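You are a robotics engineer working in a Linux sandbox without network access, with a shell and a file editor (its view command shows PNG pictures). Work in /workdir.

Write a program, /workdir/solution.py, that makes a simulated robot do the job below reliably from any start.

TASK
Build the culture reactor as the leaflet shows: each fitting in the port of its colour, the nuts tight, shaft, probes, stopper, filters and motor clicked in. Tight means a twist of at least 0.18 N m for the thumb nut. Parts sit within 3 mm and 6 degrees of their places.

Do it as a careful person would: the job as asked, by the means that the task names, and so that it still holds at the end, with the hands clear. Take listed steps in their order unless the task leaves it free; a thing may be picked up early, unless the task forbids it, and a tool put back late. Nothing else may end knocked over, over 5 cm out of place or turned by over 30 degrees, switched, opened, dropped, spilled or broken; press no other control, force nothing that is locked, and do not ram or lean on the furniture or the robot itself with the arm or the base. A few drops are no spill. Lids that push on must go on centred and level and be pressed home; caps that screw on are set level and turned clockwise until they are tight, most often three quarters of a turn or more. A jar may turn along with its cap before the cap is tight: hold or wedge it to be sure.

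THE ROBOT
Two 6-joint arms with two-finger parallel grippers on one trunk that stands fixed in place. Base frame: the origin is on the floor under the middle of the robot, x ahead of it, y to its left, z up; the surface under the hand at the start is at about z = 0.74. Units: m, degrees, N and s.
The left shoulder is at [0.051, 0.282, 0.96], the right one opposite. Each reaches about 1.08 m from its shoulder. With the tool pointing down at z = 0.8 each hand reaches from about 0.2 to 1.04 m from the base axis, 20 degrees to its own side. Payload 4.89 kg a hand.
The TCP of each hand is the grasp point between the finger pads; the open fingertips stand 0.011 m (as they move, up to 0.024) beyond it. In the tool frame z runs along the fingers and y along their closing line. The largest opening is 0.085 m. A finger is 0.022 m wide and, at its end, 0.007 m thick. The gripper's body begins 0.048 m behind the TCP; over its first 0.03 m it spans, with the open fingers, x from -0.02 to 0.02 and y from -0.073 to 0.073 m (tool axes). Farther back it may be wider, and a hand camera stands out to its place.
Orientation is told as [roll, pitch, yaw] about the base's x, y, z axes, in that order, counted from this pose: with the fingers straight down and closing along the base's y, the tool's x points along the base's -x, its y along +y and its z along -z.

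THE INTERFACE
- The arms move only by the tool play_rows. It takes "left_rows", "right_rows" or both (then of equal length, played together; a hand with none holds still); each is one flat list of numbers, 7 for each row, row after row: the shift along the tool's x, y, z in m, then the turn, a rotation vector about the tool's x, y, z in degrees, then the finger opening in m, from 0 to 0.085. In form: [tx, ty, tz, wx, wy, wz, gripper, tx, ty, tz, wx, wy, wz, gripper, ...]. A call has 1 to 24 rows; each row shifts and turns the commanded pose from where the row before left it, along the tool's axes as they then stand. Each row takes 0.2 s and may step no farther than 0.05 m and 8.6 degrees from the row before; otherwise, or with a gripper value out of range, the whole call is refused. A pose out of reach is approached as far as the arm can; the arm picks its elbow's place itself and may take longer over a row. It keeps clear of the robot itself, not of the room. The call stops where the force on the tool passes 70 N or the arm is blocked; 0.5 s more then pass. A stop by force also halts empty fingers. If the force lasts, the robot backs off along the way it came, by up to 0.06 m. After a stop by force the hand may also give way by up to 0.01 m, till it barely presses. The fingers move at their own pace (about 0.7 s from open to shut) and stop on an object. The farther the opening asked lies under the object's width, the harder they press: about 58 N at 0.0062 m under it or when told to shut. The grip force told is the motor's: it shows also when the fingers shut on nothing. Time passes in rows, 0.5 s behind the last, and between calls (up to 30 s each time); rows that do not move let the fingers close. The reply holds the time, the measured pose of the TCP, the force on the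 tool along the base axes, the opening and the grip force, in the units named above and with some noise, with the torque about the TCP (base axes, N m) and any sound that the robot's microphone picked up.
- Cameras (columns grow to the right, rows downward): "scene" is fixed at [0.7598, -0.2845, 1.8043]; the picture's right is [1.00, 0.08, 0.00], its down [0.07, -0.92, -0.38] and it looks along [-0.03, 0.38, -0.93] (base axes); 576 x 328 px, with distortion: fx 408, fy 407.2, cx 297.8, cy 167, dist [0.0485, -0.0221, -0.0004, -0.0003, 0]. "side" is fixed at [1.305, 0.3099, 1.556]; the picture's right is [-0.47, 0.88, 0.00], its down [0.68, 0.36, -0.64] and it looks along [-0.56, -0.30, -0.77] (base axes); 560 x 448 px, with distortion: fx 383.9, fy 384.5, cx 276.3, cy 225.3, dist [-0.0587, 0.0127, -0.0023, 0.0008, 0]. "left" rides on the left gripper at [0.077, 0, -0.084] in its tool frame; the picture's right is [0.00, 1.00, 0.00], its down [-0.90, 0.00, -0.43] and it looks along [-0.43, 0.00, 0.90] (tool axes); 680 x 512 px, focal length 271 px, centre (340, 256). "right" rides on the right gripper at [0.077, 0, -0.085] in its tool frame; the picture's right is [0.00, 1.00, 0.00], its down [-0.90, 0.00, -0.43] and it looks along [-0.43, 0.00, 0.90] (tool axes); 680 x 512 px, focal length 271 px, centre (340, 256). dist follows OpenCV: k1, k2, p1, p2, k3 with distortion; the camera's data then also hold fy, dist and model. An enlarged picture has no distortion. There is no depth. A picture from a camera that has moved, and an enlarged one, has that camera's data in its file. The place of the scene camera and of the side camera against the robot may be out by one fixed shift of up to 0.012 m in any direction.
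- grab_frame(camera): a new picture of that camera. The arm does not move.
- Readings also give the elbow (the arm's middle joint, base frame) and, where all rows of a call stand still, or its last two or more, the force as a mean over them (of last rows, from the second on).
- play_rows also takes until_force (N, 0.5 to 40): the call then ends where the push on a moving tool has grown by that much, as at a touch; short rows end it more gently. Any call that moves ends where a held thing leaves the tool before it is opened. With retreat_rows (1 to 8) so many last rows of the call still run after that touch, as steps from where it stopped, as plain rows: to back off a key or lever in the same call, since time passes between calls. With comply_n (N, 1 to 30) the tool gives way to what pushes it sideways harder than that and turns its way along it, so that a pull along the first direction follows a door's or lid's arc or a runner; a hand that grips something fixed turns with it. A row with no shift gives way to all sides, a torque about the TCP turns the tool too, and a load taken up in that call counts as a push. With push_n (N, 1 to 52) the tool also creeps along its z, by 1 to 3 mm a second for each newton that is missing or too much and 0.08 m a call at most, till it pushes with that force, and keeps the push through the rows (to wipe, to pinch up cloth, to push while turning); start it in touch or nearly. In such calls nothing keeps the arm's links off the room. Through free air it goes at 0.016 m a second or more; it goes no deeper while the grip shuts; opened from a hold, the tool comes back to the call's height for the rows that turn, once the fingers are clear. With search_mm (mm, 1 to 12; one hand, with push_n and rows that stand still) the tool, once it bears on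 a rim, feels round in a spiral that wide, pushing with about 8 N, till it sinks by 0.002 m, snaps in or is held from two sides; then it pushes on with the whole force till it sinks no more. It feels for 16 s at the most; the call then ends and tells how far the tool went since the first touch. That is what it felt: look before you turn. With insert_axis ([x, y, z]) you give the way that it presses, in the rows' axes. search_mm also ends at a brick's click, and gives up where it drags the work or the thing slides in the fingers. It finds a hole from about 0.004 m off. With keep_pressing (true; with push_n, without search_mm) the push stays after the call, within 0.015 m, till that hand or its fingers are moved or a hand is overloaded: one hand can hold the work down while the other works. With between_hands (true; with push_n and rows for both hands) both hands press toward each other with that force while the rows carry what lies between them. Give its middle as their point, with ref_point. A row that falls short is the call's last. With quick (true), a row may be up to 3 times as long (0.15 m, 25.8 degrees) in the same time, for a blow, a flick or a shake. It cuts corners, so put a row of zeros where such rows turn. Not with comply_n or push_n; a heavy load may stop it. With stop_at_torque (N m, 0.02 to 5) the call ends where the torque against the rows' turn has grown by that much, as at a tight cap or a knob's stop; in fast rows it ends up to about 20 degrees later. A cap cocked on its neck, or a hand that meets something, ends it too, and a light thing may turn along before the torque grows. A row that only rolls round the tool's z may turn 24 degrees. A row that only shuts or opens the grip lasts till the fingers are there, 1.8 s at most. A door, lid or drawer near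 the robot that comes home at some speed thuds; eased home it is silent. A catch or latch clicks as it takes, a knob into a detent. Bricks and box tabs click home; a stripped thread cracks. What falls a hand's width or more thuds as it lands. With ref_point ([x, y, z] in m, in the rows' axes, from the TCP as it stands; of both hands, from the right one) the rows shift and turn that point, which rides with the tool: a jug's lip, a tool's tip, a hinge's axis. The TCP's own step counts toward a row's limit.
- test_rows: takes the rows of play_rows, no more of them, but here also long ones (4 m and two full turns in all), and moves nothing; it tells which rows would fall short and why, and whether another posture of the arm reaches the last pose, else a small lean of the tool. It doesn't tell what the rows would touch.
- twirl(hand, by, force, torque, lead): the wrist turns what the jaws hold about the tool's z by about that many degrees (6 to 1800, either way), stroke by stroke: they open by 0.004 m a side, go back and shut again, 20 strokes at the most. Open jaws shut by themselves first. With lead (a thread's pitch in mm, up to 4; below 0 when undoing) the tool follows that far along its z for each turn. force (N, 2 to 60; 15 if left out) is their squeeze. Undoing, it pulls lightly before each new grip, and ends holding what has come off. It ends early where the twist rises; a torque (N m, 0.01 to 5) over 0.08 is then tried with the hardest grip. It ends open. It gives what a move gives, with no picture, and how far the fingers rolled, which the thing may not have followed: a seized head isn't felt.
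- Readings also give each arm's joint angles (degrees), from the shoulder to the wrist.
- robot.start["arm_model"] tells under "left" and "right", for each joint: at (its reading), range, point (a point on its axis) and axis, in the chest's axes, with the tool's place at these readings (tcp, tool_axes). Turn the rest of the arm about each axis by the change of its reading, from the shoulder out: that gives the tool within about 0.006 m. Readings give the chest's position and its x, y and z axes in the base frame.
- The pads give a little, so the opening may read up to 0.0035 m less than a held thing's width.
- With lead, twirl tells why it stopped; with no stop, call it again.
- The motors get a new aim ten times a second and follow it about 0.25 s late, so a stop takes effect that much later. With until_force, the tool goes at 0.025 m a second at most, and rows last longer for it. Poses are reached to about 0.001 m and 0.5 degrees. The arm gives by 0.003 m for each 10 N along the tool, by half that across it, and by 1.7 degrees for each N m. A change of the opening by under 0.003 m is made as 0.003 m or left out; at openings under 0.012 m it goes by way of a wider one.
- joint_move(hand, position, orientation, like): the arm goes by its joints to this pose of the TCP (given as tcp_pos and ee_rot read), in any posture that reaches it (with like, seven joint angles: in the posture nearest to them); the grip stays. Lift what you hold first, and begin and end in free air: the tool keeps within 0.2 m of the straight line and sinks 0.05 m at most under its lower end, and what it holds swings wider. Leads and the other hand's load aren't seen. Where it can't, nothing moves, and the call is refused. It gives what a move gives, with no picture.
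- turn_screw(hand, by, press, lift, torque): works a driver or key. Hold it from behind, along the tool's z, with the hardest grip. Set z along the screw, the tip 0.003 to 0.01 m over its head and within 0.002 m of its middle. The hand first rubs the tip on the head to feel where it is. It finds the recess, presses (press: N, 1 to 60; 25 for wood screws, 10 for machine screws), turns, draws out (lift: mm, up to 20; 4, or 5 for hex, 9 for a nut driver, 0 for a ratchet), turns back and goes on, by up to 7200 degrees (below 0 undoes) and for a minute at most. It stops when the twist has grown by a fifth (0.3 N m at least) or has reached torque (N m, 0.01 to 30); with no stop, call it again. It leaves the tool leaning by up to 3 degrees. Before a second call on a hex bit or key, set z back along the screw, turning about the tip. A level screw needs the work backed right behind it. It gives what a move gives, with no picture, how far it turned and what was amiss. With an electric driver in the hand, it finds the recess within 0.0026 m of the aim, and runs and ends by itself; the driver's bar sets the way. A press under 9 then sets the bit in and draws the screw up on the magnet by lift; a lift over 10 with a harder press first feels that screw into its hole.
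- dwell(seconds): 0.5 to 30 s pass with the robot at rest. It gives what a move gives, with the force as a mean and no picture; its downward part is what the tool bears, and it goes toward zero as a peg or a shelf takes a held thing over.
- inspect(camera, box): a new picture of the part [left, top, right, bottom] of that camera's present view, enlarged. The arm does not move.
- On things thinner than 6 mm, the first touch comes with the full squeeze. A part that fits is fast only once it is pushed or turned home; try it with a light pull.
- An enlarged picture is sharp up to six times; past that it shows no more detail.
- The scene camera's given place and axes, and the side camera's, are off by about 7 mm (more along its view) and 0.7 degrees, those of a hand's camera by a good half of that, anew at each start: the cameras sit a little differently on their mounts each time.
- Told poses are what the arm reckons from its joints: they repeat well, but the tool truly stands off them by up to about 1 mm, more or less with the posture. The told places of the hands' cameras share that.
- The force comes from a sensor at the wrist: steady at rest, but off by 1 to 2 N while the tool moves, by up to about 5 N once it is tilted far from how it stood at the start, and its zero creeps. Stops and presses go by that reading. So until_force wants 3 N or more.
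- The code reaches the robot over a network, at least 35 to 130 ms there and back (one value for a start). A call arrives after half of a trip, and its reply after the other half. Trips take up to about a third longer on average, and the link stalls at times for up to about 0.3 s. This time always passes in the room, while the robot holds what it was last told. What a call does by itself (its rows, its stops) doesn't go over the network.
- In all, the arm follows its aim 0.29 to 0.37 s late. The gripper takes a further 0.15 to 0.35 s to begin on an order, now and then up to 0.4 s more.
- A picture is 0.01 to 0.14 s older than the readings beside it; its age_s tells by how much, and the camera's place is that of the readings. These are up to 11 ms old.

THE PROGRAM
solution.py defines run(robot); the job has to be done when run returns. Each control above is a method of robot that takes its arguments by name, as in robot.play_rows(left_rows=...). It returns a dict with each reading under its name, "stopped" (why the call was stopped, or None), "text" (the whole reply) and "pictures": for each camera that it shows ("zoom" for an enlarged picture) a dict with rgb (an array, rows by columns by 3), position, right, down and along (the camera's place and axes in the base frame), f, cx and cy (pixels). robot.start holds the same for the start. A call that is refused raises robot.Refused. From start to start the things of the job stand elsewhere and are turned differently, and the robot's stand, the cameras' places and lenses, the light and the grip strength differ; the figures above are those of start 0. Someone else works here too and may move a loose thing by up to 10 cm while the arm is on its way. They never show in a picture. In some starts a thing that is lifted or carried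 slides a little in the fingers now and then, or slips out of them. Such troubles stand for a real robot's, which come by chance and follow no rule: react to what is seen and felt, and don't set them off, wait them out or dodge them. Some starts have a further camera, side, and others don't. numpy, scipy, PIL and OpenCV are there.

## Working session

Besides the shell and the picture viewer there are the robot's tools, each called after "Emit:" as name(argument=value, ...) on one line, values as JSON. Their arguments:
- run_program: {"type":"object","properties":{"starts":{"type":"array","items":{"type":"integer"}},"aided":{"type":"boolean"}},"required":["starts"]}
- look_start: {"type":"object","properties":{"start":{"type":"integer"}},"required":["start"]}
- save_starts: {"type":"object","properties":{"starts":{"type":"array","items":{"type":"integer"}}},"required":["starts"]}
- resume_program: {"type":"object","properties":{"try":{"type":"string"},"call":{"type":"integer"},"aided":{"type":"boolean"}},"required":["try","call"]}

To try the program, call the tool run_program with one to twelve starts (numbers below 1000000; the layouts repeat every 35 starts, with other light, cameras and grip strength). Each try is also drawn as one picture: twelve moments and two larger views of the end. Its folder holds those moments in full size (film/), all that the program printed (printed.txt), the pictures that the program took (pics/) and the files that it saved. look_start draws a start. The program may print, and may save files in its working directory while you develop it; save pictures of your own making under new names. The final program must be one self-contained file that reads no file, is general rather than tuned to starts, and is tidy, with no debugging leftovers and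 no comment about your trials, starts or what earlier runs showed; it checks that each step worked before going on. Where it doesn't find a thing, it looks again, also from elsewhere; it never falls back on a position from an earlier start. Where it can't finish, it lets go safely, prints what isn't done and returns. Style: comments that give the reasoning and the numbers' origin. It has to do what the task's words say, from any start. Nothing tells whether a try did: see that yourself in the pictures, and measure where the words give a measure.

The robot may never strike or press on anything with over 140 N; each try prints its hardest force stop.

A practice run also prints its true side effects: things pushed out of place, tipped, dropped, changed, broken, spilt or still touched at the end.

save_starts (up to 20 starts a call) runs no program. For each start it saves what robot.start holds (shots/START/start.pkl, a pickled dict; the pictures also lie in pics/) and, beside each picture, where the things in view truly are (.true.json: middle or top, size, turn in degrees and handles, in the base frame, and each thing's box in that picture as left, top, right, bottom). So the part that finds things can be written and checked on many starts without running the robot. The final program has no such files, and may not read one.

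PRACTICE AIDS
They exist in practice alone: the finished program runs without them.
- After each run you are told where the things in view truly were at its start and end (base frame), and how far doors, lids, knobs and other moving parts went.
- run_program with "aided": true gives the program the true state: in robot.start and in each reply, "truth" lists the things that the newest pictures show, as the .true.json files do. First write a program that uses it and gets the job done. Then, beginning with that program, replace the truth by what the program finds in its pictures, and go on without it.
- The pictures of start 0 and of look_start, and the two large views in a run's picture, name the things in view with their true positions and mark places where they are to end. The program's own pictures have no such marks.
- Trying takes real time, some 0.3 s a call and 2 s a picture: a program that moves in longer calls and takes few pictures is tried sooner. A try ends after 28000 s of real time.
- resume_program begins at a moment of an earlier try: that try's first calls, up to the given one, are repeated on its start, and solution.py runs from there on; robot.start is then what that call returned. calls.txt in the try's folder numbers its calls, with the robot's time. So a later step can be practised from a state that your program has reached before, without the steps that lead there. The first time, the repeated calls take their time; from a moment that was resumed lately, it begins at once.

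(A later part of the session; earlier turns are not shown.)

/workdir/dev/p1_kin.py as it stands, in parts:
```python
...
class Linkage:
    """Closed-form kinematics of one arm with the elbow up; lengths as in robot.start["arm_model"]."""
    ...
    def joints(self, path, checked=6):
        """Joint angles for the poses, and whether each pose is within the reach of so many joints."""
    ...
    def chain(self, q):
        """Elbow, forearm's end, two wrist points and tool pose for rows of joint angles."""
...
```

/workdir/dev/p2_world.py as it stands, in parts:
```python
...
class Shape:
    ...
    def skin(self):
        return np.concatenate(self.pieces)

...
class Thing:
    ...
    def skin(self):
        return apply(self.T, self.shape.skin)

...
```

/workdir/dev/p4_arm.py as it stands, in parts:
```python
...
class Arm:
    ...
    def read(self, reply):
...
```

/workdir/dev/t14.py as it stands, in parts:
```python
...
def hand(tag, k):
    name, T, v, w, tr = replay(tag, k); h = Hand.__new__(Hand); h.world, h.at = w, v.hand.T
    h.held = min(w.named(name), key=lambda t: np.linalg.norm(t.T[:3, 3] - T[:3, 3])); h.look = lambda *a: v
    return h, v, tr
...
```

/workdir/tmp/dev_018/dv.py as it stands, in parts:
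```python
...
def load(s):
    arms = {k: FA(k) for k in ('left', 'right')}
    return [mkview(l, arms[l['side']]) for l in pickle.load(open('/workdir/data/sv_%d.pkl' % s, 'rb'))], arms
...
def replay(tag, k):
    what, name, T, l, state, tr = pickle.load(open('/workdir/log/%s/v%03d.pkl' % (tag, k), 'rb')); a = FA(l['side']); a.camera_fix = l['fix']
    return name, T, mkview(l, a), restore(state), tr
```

```bash
cd /workdir/runs; grep -nE "^ *(68[2-7])\b" 041_start159/calls.txt | cut -c1-400; grep -nE "^ *(72[6-9]|73[34])\b" 041_start147/calls.txt | cut -c1-300; ls 041_start147/film 041_start147/pics | head -40; grep -l "blocked" ../log/*/log.txt; grep -h "blocked" ../log/*/log.txt | grep -v TROUBLE | cut -c1-200
```

```text
682:682 1140.7 s play_rows
683:683 1140.7 s inspect
684:684 1143.9 s play_rows
685:685 1145.2 s play_rows
686:686 1146.8 s play_rows
687:687 1148.2 s play_rows
726:726 1262.5 s play_rows
727:727 1262.6 s inspect
728:728 1265.2 s play_rows
729:729 1266.2 s play_rows
733:733 1269.1 s inspect
734:734 1272.2 s play_rows
041_start147/film:
00_0s.png
01_36s.png
02_111s.png
03_158s.png
04_226s.png
05_314s.png
06_491s.png
07_688s.png
08_897s.png
09_1053s.png
10_1229s.png
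11_1366s.png

041_start147/pics:
000_left.json
000_left.png
000_right.json
000_right.png
000_scene.json
000_scene.png
000_side.json
000_side.png
007_zoom.json
007_zoom.png
011_zoom.json
011_zoom.png
014_zoom.json
014_zoom.png
018_zoom.json
018_zoom.png
022_zoom.json
022_zoom.png
025_zoom.json
025_zoom.png
029_zoom.json
029_zoom.png
034_zoom.json
034_zoom.png
038_zoom.json
../log/041_start147/log.txt
../log/041_start159/log.txt
728/1265s     stop [712.6, -156.7, 845.6] aim [7.2, -3.7, -43.2] [ 0.5  0.1 -2. ] [ 0.05  0.01 -0.02] stopped in row 1 (left hand): the arm was blocked (forearm on something outside); the comm
734/1272s     stop [710.5, -158.4, 833.2] aim [9.1, -1.7, -27.6] [ 0.7  0.5 -1.5] [ 0.08  0.04 -0.05] stopped in row 2 (left hand): the arm was blocked (forearm on something outside); the comm
686/1147s     stop [645.3, -142.4, 786.2] aim [-7.3, 2.1, -23.7] [ 0.6  1.7 21.9] [-0.67  0.51  0.04] stopped in row 2 (left hand): the arm was blocked (forearm on something outside); the comm
```

```bash
cd /workdir/dev; cat devrun.py
```

```text
"""dev wrapper: log to file, overlays, checkpoints"""
import faulthandler, os, pickle, sys, time, traceback, glob, resource
import p1_kin
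from p7_job import *
from dv import overlay, pack
cv2.setNumThreads(1); np.set_printoptions(precision=2, suppress=True)
class Counted:
    truth = []; p = 0
    def dropped(s, f, k):
        """dev only: lets a carried part fall, to test the recovery"""
        h = next(h for h in s.job.hands if h.side + '_rows' in k); key = h.side + '_rows'
        if not h.held: s.left = None; return
        if s.left is None: s.left = s.rng.uniform(.08, .4) if s.rng.random() < s.p and h.held not in s.fell else 9
        if 'until_force' in k or 'push_n' in k: return
        rows = np.reshape(k[key], (-1, 7)).copy()
        for i, r in enumerate(rows):
            s.left -= np.linalg.norm(r[:3])
            if s.left < 0:
                rows = rows[:i + 3]; rows[i:, 6] = min(h.held.kind.width + .012, .085); s.fell.append(h.held); s.left = None
                f(**{key: rows.ravel().tolist()}); s.n += 1; r = dict(f(**{key: [0, 0, 0, 0, 0, 0, 0] * 3})); r['stopped'] = 'INDUCED: the held thing left the tool'
                return r
    def __init__(s, robot, n=0): s.r, s.n, s.start, s.Refused, s.t = robot, n, robot.start, robot.Refused, robot.start.get('t', 0)
    def __getattr__(s, name):
        f = getattr(s.r, name)
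        def call(**k):
            s.n += 1; r = s.dropped(f, k) if name == 'play_rows' and s.p else None; r = r or f(**k); s.t = r.get('t', s.t); s.truth = r.get('truth') or s.truth
            h = [l for l in r.get('text', '').split('\n') if 'heard' in l]
            if h: p1_kin.log('    ', *h)
            return r
        return call
def fresh(job):
    for h in job.hands: h.shunned = []; h.worked = []; h.misses = 0
    for t in job.world.things:
        if t.name in KINDS: t.kind = KINDS[t.name]; t.shape = t.kind.shape
        if t.name == 'base': t.shape = base_shape()
        if t.name == 'rack': t.shape = rack_shape()
    job.__dict__.setdefault('done', {})
def nut_test(job, R):
    h = job.builder
    for nut in job.world.named('thumb nut'):
        grasp = pose((0, 0, 7 * MM + tip_length(nut.kind.width)), FINGERS_DOWN)
        frames = spins(nut.T, ALL_ROUND); frames = frames[np.abs(h.linkage.joints(frames @ grasp)[0][:, 5]) < 2.3]
        T = h.stance(frames, grasp, .034, .03, nut) @ grasp
        h.go(raised(T, .025), grip=.034); h.steer(raised(T, .012)); h.steer(T); h.move(grip=0, still=3); out = []; A = h.at
        for k in range(14):
            h.play([h.aim @ pose(rotation=turn(UP, 1))], still=2); out.append('%.1f:%.2f' % (motion(A, h.at)[5], -h.torque[2]))
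            if -h.torque[2] > .3: break
        p1_kin.log('NUT', *out); h.move(grip=.034, still=2); h.rise(.04)
def main(robot, limit=4000, resume=None, last=99, after=None, hooks={}, drops=0, seed=0, lost=None):
    faulthandler.dump_traceback_later(limit, exit=True)
    tag = os.path.basename(os.getcwd()); d = '/workdir/log/%s' % tag; os.makedirs(d, exist_ok=True); f = open(d + '/log.txt', 'w'); R = Counted(robot); count = [0]
    def write(*a):
        out = []
        for x in a:
            if isinstance(x, tuple) and len(x) == 2 and isinstance(x[1], View):
                count[0] += 1; out.append('#%d' % count[0])
                c = [t for t in R.truth if t['name'].endswith(x[0].name)]
                if c and x is a[-1]:
                    part = job.world.one(x[0].name); mid = apply(x[0].T, part.shape.ball[0])
                    t = min(c, key=lambda t: np.linalg.norm(t['centre'] - mid)); out.append('true-seen %s tilt %s' % (mm(t['centre'] - mid), t['tilt']))
                im = overlay(x[1], [x[0]], [t for t in job.world.things if t.name != x[0].name]); cv2.imwrite('%s/%03d.jpg' % (d, count[0]), im, [1, 85])
                pickle.dump((a[0], x[0].name, x[0].T, pack(x[1]), state(), R.truth), open('%s/v%03d.pkl' % (d, count[0]), 'wb'))
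            elif isinstance(x, list) and x and isinstance(x[0], View):
                pickle.dump(([pack(v) for v in x], state()), open('%s/sv%d.pkl' % (d, job.surveys), 'wb'))
            else: out.append(str(x))
        print('%d/%.0fs' % (R.n, R.t), *out, file=f, flush=True)
    def state(): return [(t.name, t.T, t.lost, t.carrier and job.world.things.index(t.carrier)) for t in job.world.things]
    def attach(r):
        job.robot = r
        for h in job.hands: h.robot = r
    p1_kin.LOG[:] = [write]; first = 0
    if resume:
        job, first, R.n = pickle.load(open('/workdir/log/%s.pkl' % resume, 'rb')); fresh(job); attach(R)
    if resume and lost:
        for h in job.hands: h.read(robot.start); h.aim, h.grip = h.at, min(h.opening, OPEN)
        for t in job.world.named(lost):
            if t not in job.fitted: t.lost, t.carrier, t.T = True, None, np.eye(4)
    if not resume: job = Job(R)
    import random; R.job, R.p, R.rng, R.fell, R.left = job, drops, random.Random(tag + str(seed)), [], None
    try:
        for k, stage in list(enumerate(job.stages()))[first:last + 1]:
            write('== stage', k, getattr(stage, 'args', [''])[0], 'cpu %.0f' % time.process_time())
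            try: stage()
            except Trouble as e:
                write('FAILED', e)
                if not drops or k < 6: raise
                for h in job.hands:
                    if h.held: job.put_down(h)
                for t in job.world.things:
                    if t.lost: t.lost, t.carrier, t.T = False, job.world.things[0], np.eye(4); job.fitted.append(t)
            if k in hooks: hooks[k](job, R)
            attach(None); pickle.dump((job, k + 1, R.n), open('%s/%d.pkl' % (d, k + 1), 'wb')); attach(R)
        if after: after(job, R)
        if last == 99: job.stand_back(); write('DONE')
    except Exception: write(traceback.format_exc()[-900:])
    write('end cpu %.0f mem %d' % (time.process_time(), resource.getrusage(0).ru_maxrss / 1024))
```

```bash
cd /workdir/dev; cat > t51.py <<'E'
from dv import *
from p7_job import *
np.set_printoptions(precision=1, suppress=True)
L = Linkage((0.06, .42, .96))
for tag, k, stop in (('041_start147', 99, (712.6, -156.7, 845.6)), ('041_start147', 100, (710.5, -158.4, 833.2)), ('041_start159', 98, (645.3, -142.4, 786.2))):
    name, T, v, w, tr = replay(tag, k)
    at = v.hand.T.copy(); print(tag, 'view at', mm(at[:3, 3]), 'z', at[:3, 2].round(2) * 100)
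    at[:3, 3] = np.array(stop) * MM
    q = L.joints(at)[0]; print(np.degrees(q))
    elbow, fore, first, second = [p[0] for p in L.chain(q)[0]]
    print('elbow', mm(elbow), 'fore', mm(fore), 'first', mm(first), 'second', mm(second))
    for lab, a, b, ks in (('forearm', fore, elbow, np.linspace(-.15, 1, 47)), ('w1', fore, first, np.linspace(-.5, 1.3, 19)), ('w2', first, second, np.linspace(-.5, 1.5, 21))):
        P = a + ks[:, None] * (b - a); out = []
        for t in w.things[1:]:
            if t.name == name: continue
            D = np.linalg.norm(P[:, None] - t.skin[None], axis=2); i, j = np.unravel_index(D.argmin(), D.shape)
            out.append((D.min(), t.name, ks[i], t.skin[j], P[i]))
        out.sort(key=lambda o: o[0])
        for o in out[:3]: print('  ', lab, '%.0f' % (o[0] / MM), o[1], 'k %.2f' % o[2], mm(o[3]), 'from', mm(o[3] - o[4]))
        print('  ', lab, 'above table', mm(P[:, 2].min() - TABLE))
E
./py t51.py; ./py - <<'E'
import pickle
s = pickle.load(open('/workdir/shots/0/start.pkl','rb'))
import pprint; pprint.pprint(s['arm_model']['left'], width=200)
E
```

```text
041_start147 view at [720.3, -160.5, 840.2] z [  1. -87. -50.]
[[-19.1  58.3  74.7 163.1 -54.6 124.5]]
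elbow [401.5, 301.6, 1183.6] fore [672.7, 207.6, 916.7] first [628.9, 81.0, 916.7] second [710.5, 52.7, 966.9]
   forearm 23 thumb nut k -0.15 [734.7, 185.9, 874.0] from [21.3, -7.6, -2.6]
   forearm 30 head plate k -0.15 [734.4, 186.1, 856.0] from [21.0, -7.4, -20.6]
   forearm 33 base k -0.15 [742.3, 179.3, 871.0] from [28.9, -14.2, -5.6]
   forearm above table 136.6
   w1 78 thumb nut k 0.00 [732.2, 180.2, 874.0] from [59.5, -27.4, -42.7]
   w1 88 base k 0.00 [742.3, 179.3, 871.0] from [69.6, -28.3, -45.7]
   w1 89 head plate k 0.10 [731.8, 179.9, 856.0] from [63.4, -15.0, -60.7]
   w1 above table 176.7
   w2 134 holder k -0.50 [583.0, 95.1, 758.0] from [-5.0, -0.0, -133.5]
   w2 138 rack k -0.40 [651.7, 46.5, 779.0] from [55.5, -45.8, -117.5]
   w2 139 thumb nut k 0.40 [735.9, 168.7, 874.0] from [74.4, 99.0, -62.8]
   w2 above table 151.5
041_start147 view at [720.1, -160.8, 833.5] z [  0. -86. -50.]
[[-19.3  59.4  74.5 163.9 -54.5 124.9]]
elbow [405.1, 299.2, 1176.6] fore [671.8, 205.9, 904.9] first [627.6, 79.4, 904.9] second [709.3, 50.8, 954.9]
   forearm 23 thumb nut k -0.15 [732.2, 180.2, 863.0] from [20.4, -11.7, -1.2]
   forearm 25 head plate k -0.15 [731.8, 179.9, 856.0] from [20.0, -11.9, -8.2]
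   forearm 33 base k -0.15 [742.3, 179.3, 864.0] from [30.5, -12.5, -0.2]
   forearm above table 124.2
   w1 73 thumb nut k 0.00 [732.2, 180.2, 874.0] from [60.4, -25.7, -30.9]
   w1 82 head plate k 0.00 [731.8, 179.9, 856.0] from [60.0, -25.9, -48.9]
   w1 83 base k 0.00 [742.3, 179.3, 871.0] from [70.5, -26.5, -33.9]
   w1 above table 164.9
   w2 122 holder k -0.50 [583.0, 95.1, 758.0] from [-3.6, 1.4, -122.0]
   w2 128 rack k -0.30 [651.7, 46.5, 779.0] from [48.6, -41.4, -111.0]
   w2 136 thumb nut k 0.50 [735.9, 168.7, 874.0] from [67.5, 103.6, -55.9]
   w2 above table 140.0
041_start159 view at [639.1, -140.9, 803.5] z [-56. -66. -50.]
[[-19.8  64.3  53.8  87.1 -54.3  53.4]]
elbow [420.4, 290.0, 1144.0] fore [745.4, 172.8, 958.8] first [700.0, 46.8, 958.8] second [780.5, 17.7, 907.2]
   forearm 31 acidity probe k -0.15 [792.1, 168.6, 903.0] from [-2.1, 13.3, -28.0]
   forearm 33 oxygen probe k -0.15 [783.9, 142.3, 903.0] from [-10.2, -13.0, -28.0]
   forearm 42 drive coupling k -0.15 [806.6, 148.6, 892.0] from [12.4, -6.7, -39.0]
   forearm above table 191.0
   w1 68 acidity probe k -0.10 [787.4, 172.9, 903.0] from [37.4, -12.6, -55.8]
   w1 69 oxygen probe k 0.10 [777.6, 141.4, 903.0] from [36.8, -18.8, -55.8]
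   w1 90 thumb nut k -0.50 [795.4, 226.9, 874.0] from [27.3, -8.9, -84.8]
   w1 above table 218.8
   w2 74 thumb nut k 0.90 [765.7, 83.5, 874.0] from [-6.8, 62.9, -38.4]
   w2 83 head plate k 1.20 [792.5, 83.9, 856.0] from [-4.1, 72.0, -40.9]
   w2 84 base k 0.80 [763.8, 93.4, 871.0] from [-0.6, 69.8, -46.5]
   w2 above table 141.4
{'at': [3.92, 14.67, 0.0, 89.84, 104.56, 89.97, 3.89],
 'axis': [[0.0, 0.0, -1.0], [0.0684, 0.9977, 0.0], [0.0, 0.0, 0.0], [0.0684, 0.9977, 0.0], [-0.0684, -0.9977, 0.0], [0.9977, -0.0684, 0.0008], [-0.0007, 0.0006, 1.0]],
 'point': [[0.06, 0.42, 0.0], [0.0506, 0.2823, 0.0], [0.0506, 0.2823, 0.0], [0.1669, 0.4057, 0.4111], [0.5455, 0.3797, 0.3129], [0.5369, 0.253, 0.3129], [0.6367, 0.2461, 0.213]],
 'range': [[-170.0, 170.0], [-95.0, 112.0], [0.0, 0.0], [2.0, 164.0], [-66.0, 273.0], [-170.0, 170.0], [-175.0, 175.0]],
 'slides': [False, False, False, False, False, False, False],
 'tcp': [0.6368, 0.246, 0.0709],
 'tool_axes': [[-1.0, 0.0005, -0.0007], [0.0005, 1.0, -0.0006], [0.0007, -0.0006, -1.0]]}
```

View /workdir/runs/041_start147/film.png

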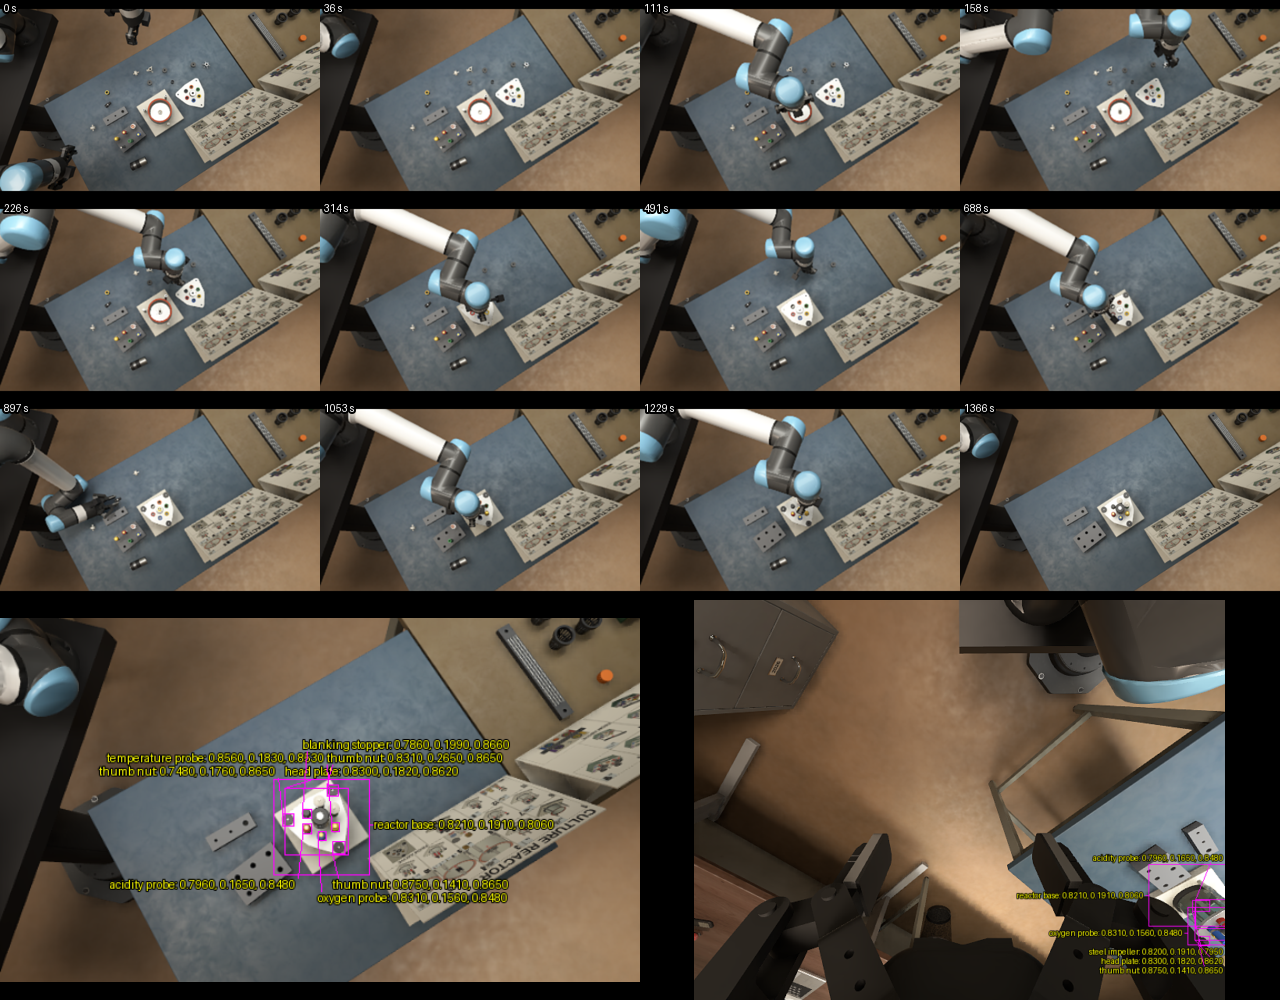

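```bash
cd /workdir/dev; cat > t52.py <<'E'
import glob, re, ast
n = 0
for f in sorted(glob.glob('/workdir/log/0[2-4]*/log.txt')):
    L = open(f).read().split('\n')
    for i, l in enumerate(L):
        m = re.match(r'(\S+)\s+off (\[.*?\]) (\[.*?\])', l)
        if m:
            n += 1; d = ast.literal_eval(m[2])
            if max(map(abs, d)) > 2.3 and 'stop' not in L[i-1]: print(f.split('/')[3], l[:90], '|', L[i-1][:70])
print(n)
E
./py t52.py | tail -50
```

```text
020_start12 174/329s     off [-2.4, 0.4, 1.0] [-0.0, 0.3, -0.2] | 174/329s fit plastic impeller [515.0, -134.2, 750.2] by [-0.0, -0.0, 0
020_start14 304/564s     off [-2.2, 0.7, 2.6] [-0.2, 0.1, -0.3] | 304/564s fit air pipe [703.4, -44.6, 804.4] by [0.1, 0.0, -0.1] tilt 0
020_start14 305/566s     off [-2.3, 0.7, 2.4] [-0.3, 0.3, -0.2] | 304/564s     off [-2.2, 0.7, 2.6] [-0.2, 0.1, -0.3]
020_start19 130/247s     off [1.2, -0.7, -2.6] [-0.0, 0.1, 0.2] | 129/245s     off [1.2, -0.7, -2.3] [-0.0, 0.1, 0.1]
020_start19 228/426s     off [0.3, 0.8, 2.7] [-0.2, -0.5, 0.2] | 228/426s fit stirrer shaft [803.2, -110.2, 804.3] by [0.8, -0.0, -0.1]
020_start20 184/346s     off [1.6, -1.1, -2.7] [-0.0, -0.4, -0.1] | 184/346s fit spacer sleeve [449.7, 12.1, 749.7] by [0.0, 0.1, -0.2] ti
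020_start20 185/348s     off [1.2, -1.2, -2.5] [-0.0, -0.6, -0.1] | 184/346s     off [1.6, -1.1, -2.7] [-0.0, -0.4, -0.1]
024_start33 831/1382s     off [-2.1, 1.8, -2.4] [0.0, 0.3, 0.0] | 831/1382s   down 12.0 ([-0.6, 0.3, 11.2], [0.1, 0.1, -0.0]) [0.3 2.3 2
026_start1 390/675s     off [2.4, -0.3, -0.7] [-0.0, 0.4, 0.4] | 390/675s   down 115.0 ([1.5, -0.1, 114.4], [0.0, 0.4, 0.3]) [ 0.  -0.3
026_start1 391/676s     off [2.4, -0.5, -0.6] [0.2, 0.2, 0.5] | 391/676s   down 106.0 ([0.7, -0.2, 105.9], [0.2, -0.0, 0.3]) [ 0.  -0.
026_start21 732/1267s     off [-4.6, 3.6, -2.8] [-0.2, 0.1, 0.6] | 731/1264s     off [-4.5, 4.0, -3.1] [-0.3, 0.3, 0.4]
026_start21 752/1305s     off [3.0, 0.5, 3.6] [0.1, 0.4, 0.0] | 751/1303s     off [3.4, 0.2, 3.7] [0.0, 0.2, 0.3]
030_start50 173/316s     off [0.6, -0.3, 2.5] [0.1, -0.1, 0.0] | 173/316s fit stirrer shaft [1050.2, 579.8, 744.9] by [1.2, -1.4, 0.0] 
030_start50 174/318s     off [0.9, 0.0, 2.5] [0.0, -0.0, -0.2] | 173/316s     off [0.6, -0.3, 2.5] [0.1, -0.1, 0.0]
030_start50 324/633s     off [-4.6, 1.8, -3.8] [0.2, -0.2, -0.5] | 322/596s scrutinised [471.7, -214.6, 740.0] 0.52 #24 #25 #26 true-seen
030_start50 573/1148s     off [-0.6, 0.1, 2.4] [0.2, 0.2, 0.1] | 572/1146s     off [-0.5, 0.4, 1.9] [0.1, 0.1, 0.0]
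030_start72 410/790s     off [-2.4, 2.2, -2.9] [0.4, -0.1, -0.5] | 410/790s fit stirrer shaft [524.5, -124.9, 745.0] by [0.0, -0.5, -0.0]
030_start72 411/792s     off [-3.2, 2.1, -2.9] [0.3, 0.3, -0.5] | 410/790s     off [-2.4, 2.2, -2.9] [0.4, -0.1, -0.5]
030_start72 554/1027s     off [-2.5, 1.1, 0.9] [0.3, -0.0, -0.3] | 553/1025s     off [-1.8, 0.9, 1.0] [0.2, -0.0, -0.2]
030_start74 615/1068s     off [-2.6, -0.1, 0.3] [-0.2, 0.2, -0.5] | 615/1068s fit motor [527.1, -191.6, 759.3] by [-0.3, 0.2, 0.3] tilt 90
030_start74 616/1071s     off [-3.1, 0.4, 0.8] [0.1, 0.0, -0.7] | 615/1068s     off [-2.6, -0.1, 0.3] [-0.2, 0.2, -0.5]
035_start121 525/965s     off [-0.5, -2.7, -0.4] [-0.1, -0.1, 0.1] | 525/965s fit drive coupling [307.0, -13.4, 749.0] by [0.0, 0.0, 0.0] t
035_start121 526/967s     off [-1.1, -3.1, -0.4] [-0.1, -0.1, 0.2] | 525/965s     off [-0.5, -2.7, -0.4] [-0.1, -0.1, 0.1]
035_start122 759/1317s     off [-0.2, 1.2, -3.0] [0.2, 0.1, 0.1] | 759/1317s fit filter [747.9, -263.7, 752.3] by [-0.0, -0.1, -0.0] tilt
035_start122 760/1319s     off [-0.2, 2.1, -3.3] [0.2, 0.2, 0.2] | 759/1317s     off [-0.2, 1.2, -3.0] [0.2, 0.1, 0.1]
035_start127 151/262s     off [0.5, 1.5, -2.5] [0.0, -0.5, -0.3] | 151/262s hold 0.78 ([0.7, -0.4, -0.2], [-0.3, -0.3, 0.1]) slid 0.78 ([
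035_start127 152/265s     off [0.0, 1.5, -2.5] [0.1, -0.7, -0.3] | 152/265s   down 12.0 ([-0.2, 0.7, 10.8], [0.0, -0.4, -0.2]) [-0.2 -0.2
035_start127 446/834s     off [-3.6, -4.1, -0.0] [-0.1, 0.0, -0.4] | 446/834s fit thumb nut [974.3, 88.5, 748.8] by [-0.0, -0.0, -0.1] tilt
035_start127 447/836s     off [-3.3, -4.2, -0.3] [-0.2, 0.0, -0.6] | 446/834s     off [-3.6, -4.1, -0.0] [-0.1, 0.0, -0.4]
035_start131 673/1167s     off [-2.6, -0.3, 1.2] [0.2, -0.5, 0.1] | 673/1167s sight air pipe ([0.6, -1.4, 0.0], [0.0, 0.0, -0.0]) agree 0.
041_start143 732/1316s     off [0.8, 1.5, 3.9] [-0.1, -0.3, 0.4] | 731/1313s     off [1.0, 1.5, 3.7] [-0.1, -0.2, 0.3]
041_start147 727/1262s     off [0.3, -0.1, 12.8] [-0.1, -0.9, 0.1] | 727/1262s hold 0.72 ([0.3, -0.1, 0.6], [-0.2, -0.4, -0.0]) slid 0.72 (
041_start147 733/1269s     off [0.0, -0.3, 6.6] [-0.2, -0.8, 0.1] | 733/1269s hold 0.73 ([0.4, -0.3, -0.1], [-0.0, -0.0, 0.0]) slid 0.74 (
041_start158 319/560s     off [-2.7, 1.5, -0.4] [-0.0, 0.1, -0.1] | 319/560s sight base ([-0.0, 0.7, 0.0], [0.0, 0.0, -0.1]) agree 0.82 of
041_start158 321/564s     off [-2.5, 1.9, -0.2] [-0.1, -0.0, -0.3] | 321/564s   down 19.0 ([-0.8, 0.8, 18.9], [-0.1, 0.1, 0.0]) [ 0.6 -0.1 
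041_start159 684/1144s     off [1.0, -0.5, 2.7] [-0.2, -0.4, -0.2] | 683/1141s     off [0.2, -0.1, -0.1] [-0.0, -0.0, -0.2]
041_start161 697/1293s     off [-0.4, -2.2, 5.0] [-0.3, 0.2, 0.3] | 696/1291s     off [0.2, -3.0, 4.8] [-0.4, -0.1, 0.2]
041_start168 658/1168s     off [-0.1, -1.2, -2.7] [-0.2, 0.1, 0.1] | 658/1168s fit motor [806.5, -232.5, 758.9] by [1.7, -1.7, -0.1] tilt 9
041_start168 659/1170s     off [-0.0, -1.4, -2.6] [-0.3, 0.3, 0.0] | 658/1168s     off [-0.1, -1.2, -2.7] [-0.2, 0.1, 0.1]
4196
```

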